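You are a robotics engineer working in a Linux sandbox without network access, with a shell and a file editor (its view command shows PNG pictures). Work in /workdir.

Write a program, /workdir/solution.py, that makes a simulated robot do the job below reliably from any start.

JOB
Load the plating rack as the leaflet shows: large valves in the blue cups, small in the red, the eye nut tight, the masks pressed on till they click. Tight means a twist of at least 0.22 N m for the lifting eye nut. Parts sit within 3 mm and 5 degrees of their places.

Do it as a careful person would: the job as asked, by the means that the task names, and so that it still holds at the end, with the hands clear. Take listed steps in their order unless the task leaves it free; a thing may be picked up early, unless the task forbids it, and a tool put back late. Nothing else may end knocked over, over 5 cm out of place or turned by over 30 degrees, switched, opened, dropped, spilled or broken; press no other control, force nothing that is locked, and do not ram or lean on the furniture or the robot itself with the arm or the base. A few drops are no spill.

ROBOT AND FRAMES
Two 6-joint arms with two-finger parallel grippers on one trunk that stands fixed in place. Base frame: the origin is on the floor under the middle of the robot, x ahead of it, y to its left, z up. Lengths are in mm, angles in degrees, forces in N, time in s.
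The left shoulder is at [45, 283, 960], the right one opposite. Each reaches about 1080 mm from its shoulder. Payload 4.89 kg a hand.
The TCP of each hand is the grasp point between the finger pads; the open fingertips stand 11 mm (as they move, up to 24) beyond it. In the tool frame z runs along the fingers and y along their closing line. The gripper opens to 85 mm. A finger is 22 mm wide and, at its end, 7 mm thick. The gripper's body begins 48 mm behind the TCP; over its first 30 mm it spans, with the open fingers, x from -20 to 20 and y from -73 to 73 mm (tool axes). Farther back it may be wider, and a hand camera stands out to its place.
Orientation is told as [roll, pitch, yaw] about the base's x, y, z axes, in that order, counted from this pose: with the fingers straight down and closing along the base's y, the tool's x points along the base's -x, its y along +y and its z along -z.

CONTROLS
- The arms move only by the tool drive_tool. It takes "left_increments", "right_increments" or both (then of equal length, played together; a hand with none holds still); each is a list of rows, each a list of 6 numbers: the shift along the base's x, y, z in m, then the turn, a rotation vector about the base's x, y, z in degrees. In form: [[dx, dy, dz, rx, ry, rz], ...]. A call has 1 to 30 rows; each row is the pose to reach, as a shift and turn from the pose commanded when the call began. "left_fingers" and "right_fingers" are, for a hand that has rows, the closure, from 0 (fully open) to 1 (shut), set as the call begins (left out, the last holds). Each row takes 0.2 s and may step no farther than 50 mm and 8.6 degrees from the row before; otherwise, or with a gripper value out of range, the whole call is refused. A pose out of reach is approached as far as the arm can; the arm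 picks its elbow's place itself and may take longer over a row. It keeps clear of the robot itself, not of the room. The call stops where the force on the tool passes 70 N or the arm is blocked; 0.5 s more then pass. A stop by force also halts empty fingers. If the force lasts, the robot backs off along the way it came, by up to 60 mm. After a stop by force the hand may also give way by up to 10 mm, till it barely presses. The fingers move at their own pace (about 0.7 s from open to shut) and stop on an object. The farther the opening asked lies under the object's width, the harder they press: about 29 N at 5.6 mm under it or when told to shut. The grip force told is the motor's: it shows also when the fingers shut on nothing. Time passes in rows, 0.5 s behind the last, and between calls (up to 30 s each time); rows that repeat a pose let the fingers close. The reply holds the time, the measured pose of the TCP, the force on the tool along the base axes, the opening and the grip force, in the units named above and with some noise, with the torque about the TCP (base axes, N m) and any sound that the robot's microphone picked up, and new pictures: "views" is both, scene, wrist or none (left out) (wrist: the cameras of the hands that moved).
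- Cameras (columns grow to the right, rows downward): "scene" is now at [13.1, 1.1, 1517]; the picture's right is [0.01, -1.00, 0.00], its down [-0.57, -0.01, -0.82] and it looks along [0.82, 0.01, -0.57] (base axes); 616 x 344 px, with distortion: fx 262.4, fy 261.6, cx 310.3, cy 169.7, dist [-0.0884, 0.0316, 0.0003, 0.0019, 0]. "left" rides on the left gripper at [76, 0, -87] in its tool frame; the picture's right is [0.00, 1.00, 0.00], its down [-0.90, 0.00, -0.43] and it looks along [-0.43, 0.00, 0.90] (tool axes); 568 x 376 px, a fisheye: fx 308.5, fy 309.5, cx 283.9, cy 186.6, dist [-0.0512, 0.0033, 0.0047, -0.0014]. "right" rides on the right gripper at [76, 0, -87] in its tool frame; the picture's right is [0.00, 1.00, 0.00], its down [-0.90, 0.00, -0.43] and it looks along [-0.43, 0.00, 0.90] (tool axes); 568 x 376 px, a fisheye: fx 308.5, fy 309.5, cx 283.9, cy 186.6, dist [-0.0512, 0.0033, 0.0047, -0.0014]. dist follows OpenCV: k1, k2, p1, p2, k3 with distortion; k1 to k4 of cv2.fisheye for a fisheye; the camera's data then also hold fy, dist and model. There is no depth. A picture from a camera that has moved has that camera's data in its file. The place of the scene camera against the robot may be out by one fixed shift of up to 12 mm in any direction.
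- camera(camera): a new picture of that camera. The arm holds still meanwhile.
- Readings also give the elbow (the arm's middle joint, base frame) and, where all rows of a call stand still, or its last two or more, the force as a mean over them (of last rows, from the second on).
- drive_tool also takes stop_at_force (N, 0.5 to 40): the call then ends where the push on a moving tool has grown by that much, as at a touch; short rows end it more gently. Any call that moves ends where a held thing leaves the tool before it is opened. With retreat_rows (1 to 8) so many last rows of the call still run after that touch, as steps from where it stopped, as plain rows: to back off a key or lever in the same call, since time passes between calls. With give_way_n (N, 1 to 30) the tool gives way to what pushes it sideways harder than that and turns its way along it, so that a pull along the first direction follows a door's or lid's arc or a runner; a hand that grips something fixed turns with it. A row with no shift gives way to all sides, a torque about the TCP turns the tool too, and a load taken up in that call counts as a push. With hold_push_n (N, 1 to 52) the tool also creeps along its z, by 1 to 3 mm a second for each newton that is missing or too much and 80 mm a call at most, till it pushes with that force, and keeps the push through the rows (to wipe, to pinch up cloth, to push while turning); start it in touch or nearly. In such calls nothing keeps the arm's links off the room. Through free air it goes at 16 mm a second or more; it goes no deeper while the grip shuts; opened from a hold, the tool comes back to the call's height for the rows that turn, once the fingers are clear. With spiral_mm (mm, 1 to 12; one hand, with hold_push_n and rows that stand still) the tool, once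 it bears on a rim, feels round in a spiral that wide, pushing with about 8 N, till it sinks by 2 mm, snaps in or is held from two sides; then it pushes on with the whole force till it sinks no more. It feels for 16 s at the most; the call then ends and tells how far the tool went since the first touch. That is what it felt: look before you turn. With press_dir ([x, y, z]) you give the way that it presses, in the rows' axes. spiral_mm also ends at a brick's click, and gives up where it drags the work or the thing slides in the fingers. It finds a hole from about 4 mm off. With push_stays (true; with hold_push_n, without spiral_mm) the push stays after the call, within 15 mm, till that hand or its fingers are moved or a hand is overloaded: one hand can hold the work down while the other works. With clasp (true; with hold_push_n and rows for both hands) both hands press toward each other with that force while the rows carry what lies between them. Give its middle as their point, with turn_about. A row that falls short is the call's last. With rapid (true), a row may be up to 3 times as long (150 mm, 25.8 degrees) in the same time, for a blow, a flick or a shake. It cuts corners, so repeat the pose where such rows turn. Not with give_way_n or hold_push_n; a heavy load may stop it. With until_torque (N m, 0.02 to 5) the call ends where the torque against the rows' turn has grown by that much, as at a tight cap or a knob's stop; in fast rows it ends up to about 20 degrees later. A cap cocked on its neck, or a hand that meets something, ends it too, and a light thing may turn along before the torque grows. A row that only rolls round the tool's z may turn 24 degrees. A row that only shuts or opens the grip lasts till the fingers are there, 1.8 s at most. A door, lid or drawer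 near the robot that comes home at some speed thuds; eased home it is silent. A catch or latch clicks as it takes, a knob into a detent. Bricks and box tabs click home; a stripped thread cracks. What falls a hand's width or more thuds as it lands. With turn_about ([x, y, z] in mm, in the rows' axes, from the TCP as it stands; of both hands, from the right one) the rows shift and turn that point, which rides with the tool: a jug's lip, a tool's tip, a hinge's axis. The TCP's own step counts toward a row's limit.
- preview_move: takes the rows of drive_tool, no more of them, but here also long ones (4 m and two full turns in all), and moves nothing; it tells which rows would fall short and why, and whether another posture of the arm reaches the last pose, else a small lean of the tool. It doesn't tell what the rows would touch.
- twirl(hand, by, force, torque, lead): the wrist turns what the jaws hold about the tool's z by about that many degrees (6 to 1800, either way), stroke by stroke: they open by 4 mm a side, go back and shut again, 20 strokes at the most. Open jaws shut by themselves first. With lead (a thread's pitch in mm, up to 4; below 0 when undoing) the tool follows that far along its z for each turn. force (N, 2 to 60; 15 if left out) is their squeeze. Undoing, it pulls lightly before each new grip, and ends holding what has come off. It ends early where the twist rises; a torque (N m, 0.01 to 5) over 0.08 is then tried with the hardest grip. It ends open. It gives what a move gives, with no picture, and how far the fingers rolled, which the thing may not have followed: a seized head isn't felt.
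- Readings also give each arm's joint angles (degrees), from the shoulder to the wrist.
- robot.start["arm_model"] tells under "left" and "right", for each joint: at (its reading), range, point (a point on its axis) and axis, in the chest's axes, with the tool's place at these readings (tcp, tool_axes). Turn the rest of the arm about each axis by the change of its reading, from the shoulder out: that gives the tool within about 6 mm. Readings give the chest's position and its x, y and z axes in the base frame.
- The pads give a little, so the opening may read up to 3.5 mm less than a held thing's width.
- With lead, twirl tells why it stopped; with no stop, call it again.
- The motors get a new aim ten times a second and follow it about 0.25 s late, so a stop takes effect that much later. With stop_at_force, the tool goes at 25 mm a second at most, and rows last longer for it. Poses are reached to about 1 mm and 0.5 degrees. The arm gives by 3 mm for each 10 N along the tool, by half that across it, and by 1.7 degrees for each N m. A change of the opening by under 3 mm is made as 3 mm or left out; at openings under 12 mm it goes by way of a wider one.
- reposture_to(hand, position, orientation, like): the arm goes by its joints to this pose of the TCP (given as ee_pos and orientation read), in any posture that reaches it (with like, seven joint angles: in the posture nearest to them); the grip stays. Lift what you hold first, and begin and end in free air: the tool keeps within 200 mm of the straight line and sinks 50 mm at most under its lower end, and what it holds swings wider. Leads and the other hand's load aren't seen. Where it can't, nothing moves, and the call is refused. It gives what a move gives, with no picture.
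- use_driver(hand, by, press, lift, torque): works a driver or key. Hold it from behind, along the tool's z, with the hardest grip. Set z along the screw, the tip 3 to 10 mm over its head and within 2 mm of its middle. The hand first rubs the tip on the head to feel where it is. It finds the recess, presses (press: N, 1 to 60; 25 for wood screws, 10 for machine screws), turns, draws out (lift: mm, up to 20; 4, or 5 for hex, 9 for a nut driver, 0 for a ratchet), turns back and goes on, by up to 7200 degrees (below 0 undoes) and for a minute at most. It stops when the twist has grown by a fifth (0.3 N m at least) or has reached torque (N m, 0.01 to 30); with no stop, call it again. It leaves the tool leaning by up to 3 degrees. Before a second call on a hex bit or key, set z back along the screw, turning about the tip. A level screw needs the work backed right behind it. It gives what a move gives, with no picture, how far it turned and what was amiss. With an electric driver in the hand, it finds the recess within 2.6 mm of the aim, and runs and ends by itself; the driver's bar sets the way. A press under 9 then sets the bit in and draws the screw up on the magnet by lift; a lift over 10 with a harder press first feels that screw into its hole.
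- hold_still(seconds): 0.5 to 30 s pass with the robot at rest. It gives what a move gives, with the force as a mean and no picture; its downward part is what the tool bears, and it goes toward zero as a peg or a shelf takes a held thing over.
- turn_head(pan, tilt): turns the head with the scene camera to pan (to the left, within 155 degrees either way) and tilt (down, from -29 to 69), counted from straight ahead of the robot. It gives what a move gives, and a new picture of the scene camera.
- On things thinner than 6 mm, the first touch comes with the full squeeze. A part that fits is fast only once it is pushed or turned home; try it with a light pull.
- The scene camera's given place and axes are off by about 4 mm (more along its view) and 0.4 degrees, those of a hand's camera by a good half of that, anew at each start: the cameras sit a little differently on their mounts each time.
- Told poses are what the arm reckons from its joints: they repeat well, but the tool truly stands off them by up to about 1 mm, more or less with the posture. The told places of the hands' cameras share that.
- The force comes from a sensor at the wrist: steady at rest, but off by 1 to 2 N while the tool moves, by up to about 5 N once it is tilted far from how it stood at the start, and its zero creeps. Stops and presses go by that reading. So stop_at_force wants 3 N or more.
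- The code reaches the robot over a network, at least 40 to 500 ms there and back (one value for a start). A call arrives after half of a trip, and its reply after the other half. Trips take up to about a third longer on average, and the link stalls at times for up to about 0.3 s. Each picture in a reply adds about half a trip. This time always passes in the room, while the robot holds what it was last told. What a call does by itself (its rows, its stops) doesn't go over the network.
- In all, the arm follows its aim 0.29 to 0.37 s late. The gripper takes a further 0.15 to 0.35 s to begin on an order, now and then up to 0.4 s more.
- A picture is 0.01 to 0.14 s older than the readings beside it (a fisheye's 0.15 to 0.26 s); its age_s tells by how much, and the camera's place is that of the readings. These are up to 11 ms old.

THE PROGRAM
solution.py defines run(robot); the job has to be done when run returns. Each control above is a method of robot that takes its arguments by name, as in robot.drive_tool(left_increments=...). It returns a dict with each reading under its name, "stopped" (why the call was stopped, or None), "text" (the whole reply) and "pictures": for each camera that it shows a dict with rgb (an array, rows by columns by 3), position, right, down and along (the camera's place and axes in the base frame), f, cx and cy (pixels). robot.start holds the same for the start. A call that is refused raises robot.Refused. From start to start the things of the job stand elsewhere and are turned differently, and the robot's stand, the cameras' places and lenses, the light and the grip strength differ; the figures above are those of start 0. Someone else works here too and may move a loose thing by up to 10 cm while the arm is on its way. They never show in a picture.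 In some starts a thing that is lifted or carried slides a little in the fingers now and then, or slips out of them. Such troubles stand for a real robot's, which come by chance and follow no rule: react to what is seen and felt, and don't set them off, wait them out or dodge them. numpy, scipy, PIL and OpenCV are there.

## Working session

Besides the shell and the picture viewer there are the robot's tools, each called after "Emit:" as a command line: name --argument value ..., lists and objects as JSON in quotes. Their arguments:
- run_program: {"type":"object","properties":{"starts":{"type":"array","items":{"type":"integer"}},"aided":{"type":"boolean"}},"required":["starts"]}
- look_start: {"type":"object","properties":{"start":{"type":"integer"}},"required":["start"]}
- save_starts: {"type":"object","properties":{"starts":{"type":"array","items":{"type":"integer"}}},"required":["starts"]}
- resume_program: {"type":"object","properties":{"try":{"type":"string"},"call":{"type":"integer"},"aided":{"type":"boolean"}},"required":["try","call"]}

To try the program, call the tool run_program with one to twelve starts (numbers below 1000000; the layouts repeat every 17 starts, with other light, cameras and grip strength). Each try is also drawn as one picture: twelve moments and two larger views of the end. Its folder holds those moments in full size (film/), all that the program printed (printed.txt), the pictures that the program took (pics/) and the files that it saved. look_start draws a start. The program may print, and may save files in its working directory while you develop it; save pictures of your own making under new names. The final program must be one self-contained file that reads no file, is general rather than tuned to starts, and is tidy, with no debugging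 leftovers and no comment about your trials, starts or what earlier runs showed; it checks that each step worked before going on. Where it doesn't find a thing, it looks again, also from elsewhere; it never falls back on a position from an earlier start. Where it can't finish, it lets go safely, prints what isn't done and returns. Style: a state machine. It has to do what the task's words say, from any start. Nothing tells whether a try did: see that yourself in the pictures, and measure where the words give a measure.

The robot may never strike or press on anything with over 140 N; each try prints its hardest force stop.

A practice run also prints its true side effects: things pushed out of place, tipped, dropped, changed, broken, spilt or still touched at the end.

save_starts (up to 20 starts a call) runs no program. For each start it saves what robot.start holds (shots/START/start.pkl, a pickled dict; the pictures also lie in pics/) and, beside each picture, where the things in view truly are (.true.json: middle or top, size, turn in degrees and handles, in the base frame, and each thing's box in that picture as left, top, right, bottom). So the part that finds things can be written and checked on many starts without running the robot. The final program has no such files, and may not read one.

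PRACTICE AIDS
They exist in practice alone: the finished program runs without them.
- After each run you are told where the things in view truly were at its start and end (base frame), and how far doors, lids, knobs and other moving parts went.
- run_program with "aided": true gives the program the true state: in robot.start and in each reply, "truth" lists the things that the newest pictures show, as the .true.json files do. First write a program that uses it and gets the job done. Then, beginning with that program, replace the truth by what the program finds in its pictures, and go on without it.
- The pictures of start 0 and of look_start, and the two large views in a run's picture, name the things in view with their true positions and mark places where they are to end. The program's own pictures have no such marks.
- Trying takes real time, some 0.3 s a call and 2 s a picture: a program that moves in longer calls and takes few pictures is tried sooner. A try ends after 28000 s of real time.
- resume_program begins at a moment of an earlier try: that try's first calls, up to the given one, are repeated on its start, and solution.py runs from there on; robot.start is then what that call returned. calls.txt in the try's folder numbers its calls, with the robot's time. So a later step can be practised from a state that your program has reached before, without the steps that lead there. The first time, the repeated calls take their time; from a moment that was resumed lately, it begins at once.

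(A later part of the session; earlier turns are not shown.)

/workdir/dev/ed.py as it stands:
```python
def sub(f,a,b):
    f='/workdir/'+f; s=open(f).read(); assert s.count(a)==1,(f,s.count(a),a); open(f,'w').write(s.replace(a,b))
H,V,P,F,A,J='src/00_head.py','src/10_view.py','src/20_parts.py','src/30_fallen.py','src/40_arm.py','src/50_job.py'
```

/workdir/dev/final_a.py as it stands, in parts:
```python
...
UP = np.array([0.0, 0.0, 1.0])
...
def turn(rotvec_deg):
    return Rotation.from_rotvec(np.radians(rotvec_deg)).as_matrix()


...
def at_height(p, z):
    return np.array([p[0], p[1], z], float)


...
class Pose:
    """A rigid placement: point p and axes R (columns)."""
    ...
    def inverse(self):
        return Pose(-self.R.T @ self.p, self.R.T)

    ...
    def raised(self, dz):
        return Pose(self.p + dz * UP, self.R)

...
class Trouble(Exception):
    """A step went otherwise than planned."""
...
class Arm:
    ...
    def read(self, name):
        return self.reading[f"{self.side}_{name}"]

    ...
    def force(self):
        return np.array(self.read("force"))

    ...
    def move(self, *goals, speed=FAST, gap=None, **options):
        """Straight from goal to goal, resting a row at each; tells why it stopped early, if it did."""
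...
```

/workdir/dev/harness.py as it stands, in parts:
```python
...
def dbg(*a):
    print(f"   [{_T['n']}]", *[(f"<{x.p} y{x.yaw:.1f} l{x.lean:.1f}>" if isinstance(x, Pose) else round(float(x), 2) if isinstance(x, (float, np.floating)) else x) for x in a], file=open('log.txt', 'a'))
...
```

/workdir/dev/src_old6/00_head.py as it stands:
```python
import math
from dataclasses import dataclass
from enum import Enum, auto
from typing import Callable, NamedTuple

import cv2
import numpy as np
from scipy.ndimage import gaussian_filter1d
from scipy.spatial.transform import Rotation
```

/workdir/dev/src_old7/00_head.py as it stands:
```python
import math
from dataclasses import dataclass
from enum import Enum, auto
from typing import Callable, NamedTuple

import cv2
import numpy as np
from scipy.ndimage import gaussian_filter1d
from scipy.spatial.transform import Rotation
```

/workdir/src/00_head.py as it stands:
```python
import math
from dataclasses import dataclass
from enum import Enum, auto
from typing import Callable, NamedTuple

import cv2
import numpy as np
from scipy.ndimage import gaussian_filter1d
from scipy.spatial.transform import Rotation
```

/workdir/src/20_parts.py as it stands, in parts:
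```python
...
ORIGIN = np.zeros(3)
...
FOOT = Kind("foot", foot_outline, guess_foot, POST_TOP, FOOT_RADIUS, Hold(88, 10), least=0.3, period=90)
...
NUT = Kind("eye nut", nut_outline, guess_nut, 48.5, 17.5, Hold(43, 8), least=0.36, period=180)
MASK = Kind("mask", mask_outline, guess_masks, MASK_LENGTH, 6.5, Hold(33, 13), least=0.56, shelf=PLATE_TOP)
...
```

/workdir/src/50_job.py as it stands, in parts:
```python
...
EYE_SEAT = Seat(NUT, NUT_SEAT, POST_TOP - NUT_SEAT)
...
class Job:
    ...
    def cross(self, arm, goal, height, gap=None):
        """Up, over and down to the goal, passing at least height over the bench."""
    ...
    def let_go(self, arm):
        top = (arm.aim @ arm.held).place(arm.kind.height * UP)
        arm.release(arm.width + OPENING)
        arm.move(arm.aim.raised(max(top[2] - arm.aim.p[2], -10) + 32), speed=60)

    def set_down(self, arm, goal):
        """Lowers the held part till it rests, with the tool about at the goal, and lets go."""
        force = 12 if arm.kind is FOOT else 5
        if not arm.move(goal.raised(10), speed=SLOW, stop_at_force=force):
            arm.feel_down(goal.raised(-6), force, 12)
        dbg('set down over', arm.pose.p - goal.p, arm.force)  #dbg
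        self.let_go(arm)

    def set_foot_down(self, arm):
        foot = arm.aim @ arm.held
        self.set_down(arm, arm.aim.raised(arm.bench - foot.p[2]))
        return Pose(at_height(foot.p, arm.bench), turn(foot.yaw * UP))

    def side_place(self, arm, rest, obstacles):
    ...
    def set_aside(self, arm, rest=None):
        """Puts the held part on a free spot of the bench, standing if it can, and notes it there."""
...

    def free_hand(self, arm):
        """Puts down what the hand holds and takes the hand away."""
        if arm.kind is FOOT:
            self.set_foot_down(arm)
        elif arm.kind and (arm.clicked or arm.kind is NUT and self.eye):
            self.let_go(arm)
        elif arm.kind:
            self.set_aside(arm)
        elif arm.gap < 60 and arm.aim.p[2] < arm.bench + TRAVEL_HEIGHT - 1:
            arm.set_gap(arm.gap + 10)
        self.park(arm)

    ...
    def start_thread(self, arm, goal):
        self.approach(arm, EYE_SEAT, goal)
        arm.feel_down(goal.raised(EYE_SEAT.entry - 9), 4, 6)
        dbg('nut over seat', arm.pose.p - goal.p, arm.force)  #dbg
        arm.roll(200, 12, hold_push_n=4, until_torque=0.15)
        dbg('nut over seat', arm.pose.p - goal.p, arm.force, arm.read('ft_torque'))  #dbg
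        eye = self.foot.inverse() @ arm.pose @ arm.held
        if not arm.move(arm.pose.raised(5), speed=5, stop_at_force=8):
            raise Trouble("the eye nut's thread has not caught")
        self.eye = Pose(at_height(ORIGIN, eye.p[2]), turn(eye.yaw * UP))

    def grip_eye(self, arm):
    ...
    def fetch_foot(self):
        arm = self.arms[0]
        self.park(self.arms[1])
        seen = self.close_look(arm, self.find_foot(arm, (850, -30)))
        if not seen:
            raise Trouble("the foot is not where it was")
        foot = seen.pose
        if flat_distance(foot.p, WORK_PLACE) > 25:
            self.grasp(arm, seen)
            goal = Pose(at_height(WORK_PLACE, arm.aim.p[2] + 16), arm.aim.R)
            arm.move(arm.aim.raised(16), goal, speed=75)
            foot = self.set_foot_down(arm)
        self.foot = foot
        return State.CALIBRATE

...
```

```bash
cd /workdir && python - <<'E'
exec(open('/workdir/dev/ed.py').read())
sub(J,'''    def set_foot_down(self, arm):
        foot = arm.aim @ arm.held
        self.set_down(arm, arm.aim.raised(arm.bench - foot.p[2]))
        return Pose(at_height(foot.p, arm.bench), turn(foot.yaw * UP))
''','''    def set_down_here(self, arm):
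        """Lowers the held part straight down; gives its pose on the bench."""
        pose = arm.aim @ arm.held
        self.set_down(arm, arm.aim.raised(arm.bench - pose.p[2]))
        return Pose(at_height(pose.p, arm.bench), turn(pose.yaw * UP))
''')
sub(J,'''    def free_hand(self, arm):
        """Puts down what the hand holds and takes the hand away."""
        if arm.kind is FOOT:
            self.set_foot_down(arm)
        elif arm.kind and (arm.clicked or arm.kind is NUT and self.eye):
            self.let_go(arm)
        elif arm.kind:
            self.set_aside(arm)
''','''    def is_fast(self, arm):
        """Whether the held part withstands a light pull; a nut that does has caught its thread."""
        if not arm.move(arm.pose.raised(15), speed=5, stop_at_force=6 + min(max(arm.force[2], 2), 20)):
            return False
        if arm.kind is NUT:
            self.note_eye(arm)
        return True

    def free_hand(self, arm):
        """Puts down what the hand holds, or leaves it where it is fast, and takes the hand away."""
        if arm.kind is FOOT:
            self.set_down_here(arm)
        elif arm.kind and (arm.clicked or arm.kind is NUT and self.eye or self.at_rack and self.is_fast(arm)):
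            self.let_go(arm)
        elif arm.kind:
            try:
                self.set_aside(arm)
            finally:
                if arm.kind:
                    self.set_down_here(arm)
''')
sub(J,'foot = self.set_foot_down(arm)','foot = self.set_down_here(arm)')
sub(J,'''        eye = self.foot.inverse() @ arm.pose @ arm.held
        if not arm.move(arm.pose.raised(5), speed=5, stop_at_force=8):
            raise Trouble("the eye nut's thread has not caught")
        self.eye = Pose(at_height(ORIGIN, eye.p[2]), turn(eye.yaw * UP))
''','''        if not self.is_fast(arm):
            raise Trouble("the eye nut's thread has not caught")

    def note_eye(self, arm):
        eye = self.foot.inverse() @ arm.pose @ arm.held
        self.eye = Pose(at_height(ORIGIN, eye.p[2]), turn(eye.yaw * UP))
        dbg('nut over seat', eye.p - EYE_SEAT.pose.p, arm.force, arm.read('ft_torque'))  #dbg
''')
sub(J,'''            eye = self.foot.inverse() @ arm.pose @ arm.held
            self.eye = Pose(at_height(ORIGIN, eye.p[2]), turn(eye.yaw * UP))
            dbg('nut over seat', eye.p - EYE_SEAT.pose.p, arm.force, arm.read('ft_torque'))  #dbg
''','''            self.note_eye(arm)
''')
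E
cat dev/harness.py; grep -n "STATE" runs/026_start127/log.txt | sed -n 30,40p
```

```text
# ======================= dev harness
import time as _time, pickle as _pickle, base64 as _b64, traceback as _tb
np.set_printoptions(precision=2, suppress=True, linewidth=200)
class Budget(BaseException): pass
_T = {'n': 0, 'keep': [], 'truth': None}
def dbg(*a):
    print(f"   [{_T['n']}]", *[(f"<{x.p} y{x.yaw:.1f} l{x.lean:.1f}>" if isinstance(x, Pose) else round(float(x), 2) if isinstance(x, (float, np.floating)) else x) for x in a], file=open('log.txt', 'a'))
def keep(label, views, **poses):
    _T['keep'].append((label, [(v.call, v.side, v.mount) for v in views], {k: (p.p, p.R) for k, p in poses.items()}))
    _pickle.dump(_T['keep'], open('keep.pkl', 'wb'))
def tru(name, p):
    t = [t for t in _T['truth'] or [] if name in t['name']]
    if not t: return None
    t = min(t, key=lambda t: flat_distance(t['centre'], p))
    return f"TRUE {t['centre']} z{t['foot_top_z']} y{t['yaw']} t{t['tilt']}"
class Tap:
    def __init__(s, robot):
        s.r = robot; s.start = robot.start; s.Refused = robot.Refused; s.end = _time.time() + WALL
    def __getattr__(s, name):
        def call(**kw):
            _T['n'] += 1
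            if _T['n'] > CALLS or _time.time() > s.end: raise Budget()
            r = getattr(s.r, name)(**kw)
            if r.get('truth'): _T['truth'] = r['truth']
            h = 'left' if 'left_increments' in kw or kw.get('hand') == 'left' else 'right'
            if name == 'camera':
                p = dict(r['pictures'][kw['camera']]); p['rgb'] = cv2.imencode('.png', p['rgb'])[1]
                _pickle.dump({'pic': p, 'truth': r.get('truth'), 'read': {'gap': r[kw['camera'] + '_finger_gap']} if kw['camera'] + '_finger_gap' in r else {}}, open(f"v{_T['n']:04d}.pkl", 'wb'))
            else:
                o = {k: v for k, v in kw.items() if 'incr' not in k}
                n = len(kw.get(h + '_increments', []))
                known = ('clock', 'left', 'right', 'chest', 'head', 'stopped', 'truth')
                extra = [x for x in r['text'].split('\n') if not x.startswith(known)]
                print(_T['n'], h[0], f"t{r['clock']} n{n}", ' '.join(f"{k.replace(h+'_','')[:7]}={round(v,2) if isinstance(v,float) else v}" for k, v in o.items()), r[h + '_ee_pos'], r[h + '_orientation'], 'F', r[h + '_force'], 'Tz', r[h + '_ft_torque'][2], 'g', r[h + '_finger_gap'], r[h + '_grip_force'], (r['stopped'] or '')[:70], *[e[:200] for e in extra], file=open('log.txt', 'a'))
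            return r
        return call
_look = Arm.look
def _look2(self):
    v = _look(self); v.call = _T['n']; v.side = self.side; v.mount = self.mount.copy(); return v
Arm.look = _look2
def _pack(x):
    if isinstance(x, Pose): return ('P', x.p, x.R)
    if isinstance(x, Kind): return ('K', x.name)
    if isinstance(x, Part): return ('T', _pack(x.kind), _pack(x.pose), x.score)
    if isinstance(x, Pinch): return ('N', _pack(x.part), tuple(x.hold), x.skew, _pack(x.tool))
    if isinstance(x, Seat): return ('E', SEATS.index(x))
    if isinstance(x, State): return ('S', x.name)
    if isinstance(x, dict): return ('D', [(_pack(k), _pack(v)) for k, v in x.items()])
    if isinstance(x, (list, tuple, set)): return ('L', type(x).__name__, [_pack(v) for v in x])
    return ('V', x)
def _unpack(x):
    if x[0] == 'P': return Pose(x[1], x[2])
    if x[0] == 'K': return [k for k in (FOOT, *PARTS) if k.name == x[1]][0]
    if x[0] == 'T': return Part(_unpack(x[1]), _unpack(x[2]), x[3])
    if x[0] == 'N': return Pinch(_unpack(x[1]), Hold(*x[2]), x[3], _unpack(x[4]))
    if x[0] == 'E': return SEATS[x[1]]
    if x[0] == 'S': return State.__members__.get(x[1], State.PICK)
    if x[0] == 'D': return {_unpack(k): _unpack(v) for k, v in x[1]}
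    if x[0] == 'L': return {'list': list, 'tuple': tuple, 'set': set}[x[1]](_unpack(v) for v in x[2])
    return x[1]
def snapshot(job):
    d = {k: _pack(v) for k, v in vars(job).items() if k not in ('robot', 'arms', 'arm')}
    a = [(_pack(arm.aim), arm.mount, arm.bench, _pack(arm.kind), _pack(arm.held), arm.clicked, arm is job.arm, arm.width) for arm in job.arms]
    _pickle.dump((_T['n'], d, a), open(f"state_{_T['n']:04d}.pkl", 'wb'))
    dbg('STATE', job.state.name, len(job.seated), f"wall {_time.time()-_T['t0']:.0f}")
    if STOP_AT in (job.state.name, str(len(job.seated))): raise Budget()
def patch(job): pass
def run(robot):
    _T['t0'] = _time.time()
    try:
        if RESUME:
            n, d, a = _pickle.loads(_b64.b64decode(RESUME[min(RESUME, key=lambda t: abs(t - robot.start['clock']))])); _T['n'] = n
            robot.start.setdefault('arm_model', ARM_MODEL)
        job = Job(Tap(robot))
        if RESUME:
            for k, v in d.items(): setattr(job, k, _unpack(v))
            if isinstance(job.loose, dict): job.loose = [Part(k, p) for k, ps in job.loose.items() for p in ps if in_reach(p.p)]
            for arm, (aim, mount, bench, *more) in zip(job.arms, a):
                arm.aim = _unpack(aim); arm.mount = mount; arm.bench = bench
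                if more:
                    arm.kind, arm.held, arm.clicked = _unpack(more[0]), _unpack(more[1]), more[2]
                    if more[3]: job.arm = arm
                    arm.width = more[4] if len(more) > 4 else arm.kind.hold.width if arm.kind else 0
        patch(job)
        job.run()
    except Budget: print('BUDGET/STOP')
    except Exception: print(_tb.format_exc()[-900:])
    print('calls', _T['n'], 'wall', round(_time.time() - _T['t0']))
334:   [244] STATE PICK 9 wall 423
347:   [255] STATE PLACE 9 wall 439
360:   [264] STATE CHECK 9 wall 462
364:   [266] STATE PICK 10 wall 464
376:   [276] STATE PLACE 10 wall 479
390:   [285] STATE TIGHTEN 10 wall 519
473:   [350] STATE PICK 11 wall 914
485:   [360] STATE PLACE 11 wall 926
498:   [369] STATE PRESS 11 wall 946
506:   [374] STATE CHECK 11 wall 958
510:   [376] STATE PICK 12 wall 960
```

```bash
cd /workdir && cat > dev/x_fast.py <<'E'

_fast = Job.is_fast
_once = [1]
def _f(self, arm):
    if _once: return not _once.pop()
    return _fast(self, arm)
Job.is_fast = _f
_aside = Job.set_aside
_grasp = Job.grasp
_once2 = [1]
def _g(self, arm, part):
    r = _grasp(self, arm, part)
    if part.kind is MASK and _once2:
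        _once2.pop()
        def bad(self, arm, rest=None):
            Job.set_aside = _aside
            self.cross(arm, Pose([680, -300, 860], arm.aim.R), 120)
            raise Trouble("test: set aside failed")
        Job.set_aside = bad
        raise Trouble("test: trouble with a mask in hand")
    return r
Job.grasp = _g
E
python dev/build.py dev calls=700 wall=2500 stop=12 resume=runs/026_start127/state_0276.pkl extra=dev/x_fast.py
```

```text
1960 lines
```

Emit:
resume_program --try "026_start127" --call 276 --aided false

```text
start 127: the program ran to its end; ended at 749 s after 141 calls; force stops 0; side effects: none; picture: runs/028_start127/film.png
truly, at the start (base frame, mm): plating rack foot middle [898.0, 2.0, 798.0], turned -89.0 degrees; unplated intake valve middle [877.0, 363.0, 796.0], turned -109.0 degrees; unplated exhaust valve middle [841.0, 261.0, 796.0], turned -109.0 degrees; unplated intake valve middle [916.0, 292.0, 796.0], turned -109.0 degrees; unplated exhaust valve middle [859.0, 312.0, 796.0], turned -109.0 degrees; unplated intake valve middle [823.0, 210.0, 796.0], turned -109.0 degrees; unplated exhaust valve middle [933.0, 343.0, 796.0], turned -109.0 degrees; unplated intake valve middle [898.0, 241.0, 796.0], turned -109.0 degrees; unplated exhaust valve middle [880.0, 190.0, 796.0], turned -109.0 degrees; spacer sleeve middle [821.0, -342.0, 769.0], turned -89.0 degrees; stem spider middle [990.0, -172.0, 757.0], turned -88.0 degrees; tip mask middle [835.0, -155.0, 759.0], turned -90.0 degrees; tip mask middle [835.0, -195.0, 759.0], turned -90.0 degrees; tip mask middle [846.0, -244.0, 759.0], turned -87.0 degrees; tip mask middle [835.0, -287.0, 759.0], turned -91.0 degrees; tip mask middle [869.0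, -145.0, 759.0], turned -88.0 degrees
truly, at the end (base frame, mm): plating rack foot middle [685.0, -2.0, 798.0], turned -93.0 degrees; unplated intake valve middle [705.0, -59.0, 804.0], turned -125.0 degrees; unplated exhaust valve middle [631.0, 24.0, 804.0], turned -118.0 degrees; unplated intake valve middle [629.0, -22.0, 804.0], turned -121.0 degrees; unplated exhaust valve middle [659.0, -57.0, 804.0], turned -121.0 degrees; unplated intake valve middle [743.0, 17.0, 804.0], turned -114.0 degrees; unplated exhaust valve middle [739.0, -28.0, 804.0], turned -124.0 degrees; unplated intake valve middle [666.0, 54.0, 804.0], turned -118.0 degrees; unplated exhaust valve middle [711.0, 51.0, 804.0], turned -114.0 degrees; spacer sleeve middle [685.0, -3.0, 781.0], turned -75.0 degrees; stem spider middle [686.0, -2.0, 827.0], turned -94.0 degrees; tip mask middle [679.0, -299.0, 751.0], turned -90.0 degrees; tip mask middle [835.0, -195.0, 759.0], turned -90.0 degrees; tip mask middle [846.0, -244.0, 759.0], turned -87.0 degrees; tip mask middle [835.0, -287.0, 759.0], turned -91.0 degrees; tip mask middle [743.0, 17.0, 851.0], turned -63.0 degrees
PLACE: the eye nut's thread has not caught
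The eye nut is tightened to 0.41 N m.
PICK: test: trouble with a mask in hand
RECOVER: test: set aside failed
A mask has clicked home.
BUDGET/STOP
calls 417 wall 768
```

```bash
cd /workdir && sed -n '/nut over seat/,/STATE TIGHTEN/p' runs/028_start127/log.txt | head -24 | cut -c1-190; grep -n "set down over" -B3 runs/028_start127/log.txt | cut -c1-190; python dev/build.py dev calls=2000 wall=7000; rm -rf dev/src_old8; cp -r src dev/src_old8
```

```text
   [283] nut over seat [ 0.28 -0.25  7.42] [ 0.6 -0.6 -2.1]
284 r t468.5 n18 hold_pu=4 until_t=0.15 [685.0, -2.1, 894.3] [0.4, 0.1, -90.0] F [0.6, 3.2, 4.3] Tz 0.04 g 8.2 31.4 
   [284] nut over seat [0.28 1.05 6.52] [0.6 3.2 4.3] [-0.23, 0.06, 0.04]
   [284] TROUBLE PLACE the eye nut's thread has not caught
   [284] STATE RECOVER 10 wall 42
285 r t471.0 n19 stop_at=10.3 [685.0, -2.1, 894.3] [0.3, 0.1, -90.1] F [0.1, 0.2, -0.7] Tz 0.0 g 8.2 31.2 stopped in row 9 (right hand): the force on the tool changed by as muc
   [285] nut over seat [-0.25  2.86  6.51] [ 0.1  0.2 -0.7] [-0.01, -0.01, 0.0]
286 r t472.3 n1 fingers=0.72 [683.9, -3.1, 894.5] [0.3, 0.1, -90.1] F [0.2, -0.4, 0.6] Tz 0.01 g 23.5 0.0 
287 r t474.0 n5  [683.2, -3.1, 932.1] [0.3, 0.1, -90.1] F [0.0, -0.5, -0.2] Tz 0.0 g 23.5 0.1 
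288 r t475.1 n2  [683.6, -3.1, 941.0] [0.3, 0.1, -90.1] F [-0.1, -0.9, 0.0] Tz 0.0 g 23.5 0.1 
289 r t478.1 n12 fingers=0.0 [560.1, -399.7, 1040.1] [-0.1, 0.1, 0.4] F [-0.1, -0.2, 0.4] Tz 0.0 g 85.3 0.1 
290 r t480.8 n10 fingers=0.0 [616.1, -62.8, 975.4] [0.0, -5.1, -7.0] F [0.3, -1.0, -0.3] Tz 0.02 g 85.3 0.0 
   [291] STATE TIGHTEN 10 wall 60
   [296] nut over seat [-1.29  3.72  6.02] [-2.7  5.7  4.2] [-0.01, -0.01, 0.03]
297 r t499.4 n1 fingers=0.44 [684.9, -0.8, 894.4] [0.0, 0.3, -89.7] F [0.1, 0.0, 0.7] Tz 0.01 g 49.0 0.0 
298 r t500.5 n2  [686.0, -3.9, 894.5] [0.0, 0.3, -89.8] F [0.2, -0.5, 0.2] Tz 0.0 g 49.0 0.0 
299 r t503.2 n10  [685.9, -3.7, 895.0] [-0.2, -0.4, 90.4] F [-0.3, 0.0, -0.5] Tz 0.0 g 49.0 0.0 
300 r t504.6 n1 fingers=1.0 [685.0, -3.7, 894.7] [0.0, -0.4, 90.3] F [-3.8, -0.5, 0.2] Tz 0.01 g 8.2 30.2 
301 r t511.3 n30 hold_pu=3 until_t=0.12 [685.1, -1.7, 894.2] [0.1, 0.2, -89.8] F [-2.4, 3.9, 2.4] Tz 0.03 g 8.2 30.2 
   [301] nut over seat [-0.68  3.9   5.52] [-2.4  3.9  2.4] [0.07, -0.02, 0.03]
302 r t513.2 n1 fingers=0.44 [685.1, -1.7, 894.2] [0.1, 0.1, -89.9] F [-0.3, -0.4, 0.0] Tz 0.0 g 49.0 0.0 
303 r t514.3 n2  [686.3, -4.9, 894.2] [0.1, 0.2, -89.9] F [0.1, -0.4, 1.0] Tz 0.01 g 49.0 0.0 
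304 r t517.0 n10  [686.1, -4.6, 894.0] [-0.1, -0.2, 90.0] F [0.2, -0.3, 0.7] Tz 0.01 g 49.0 0.1 
305 r t518.7 n1 fingers=1.0 [685.2, -4.6, 894.0] [0.0, -0.2, 90.0] F [-3.2, -1.2, 0.5] Tz 0.04 g 8.2 31.2 
122-369 r t675.2 n2  [680.0, -299.7, 859.5] [-0.2, 0.1, 18.6] F [0.0, -0.9, 0.0] Tz 0.0 g 12.9 30.7 
123-370 r t679.3 n17 stop_at=5 [679.9, -299.9, 783.8] [-0.2, 0.1, 18.6] F [-0.1, -0.6, -0.1] Tz 0.0 g 12.9 31.3 
124-371 r t681.3 n8 stop_at=5 [679.9, -299.9, 773.7] [-0.2, 0.1, 18.6] F [0.2, -0.6, 0.3] Tz 0.01 g 12.9 30.3 stopped in row 7 (right hand): the force on the tool changed by as muc
125:   [371] set down over [-0.1  -0.05  0.  ] [ 0.2 -0.6  0.3]
1938 lines
```

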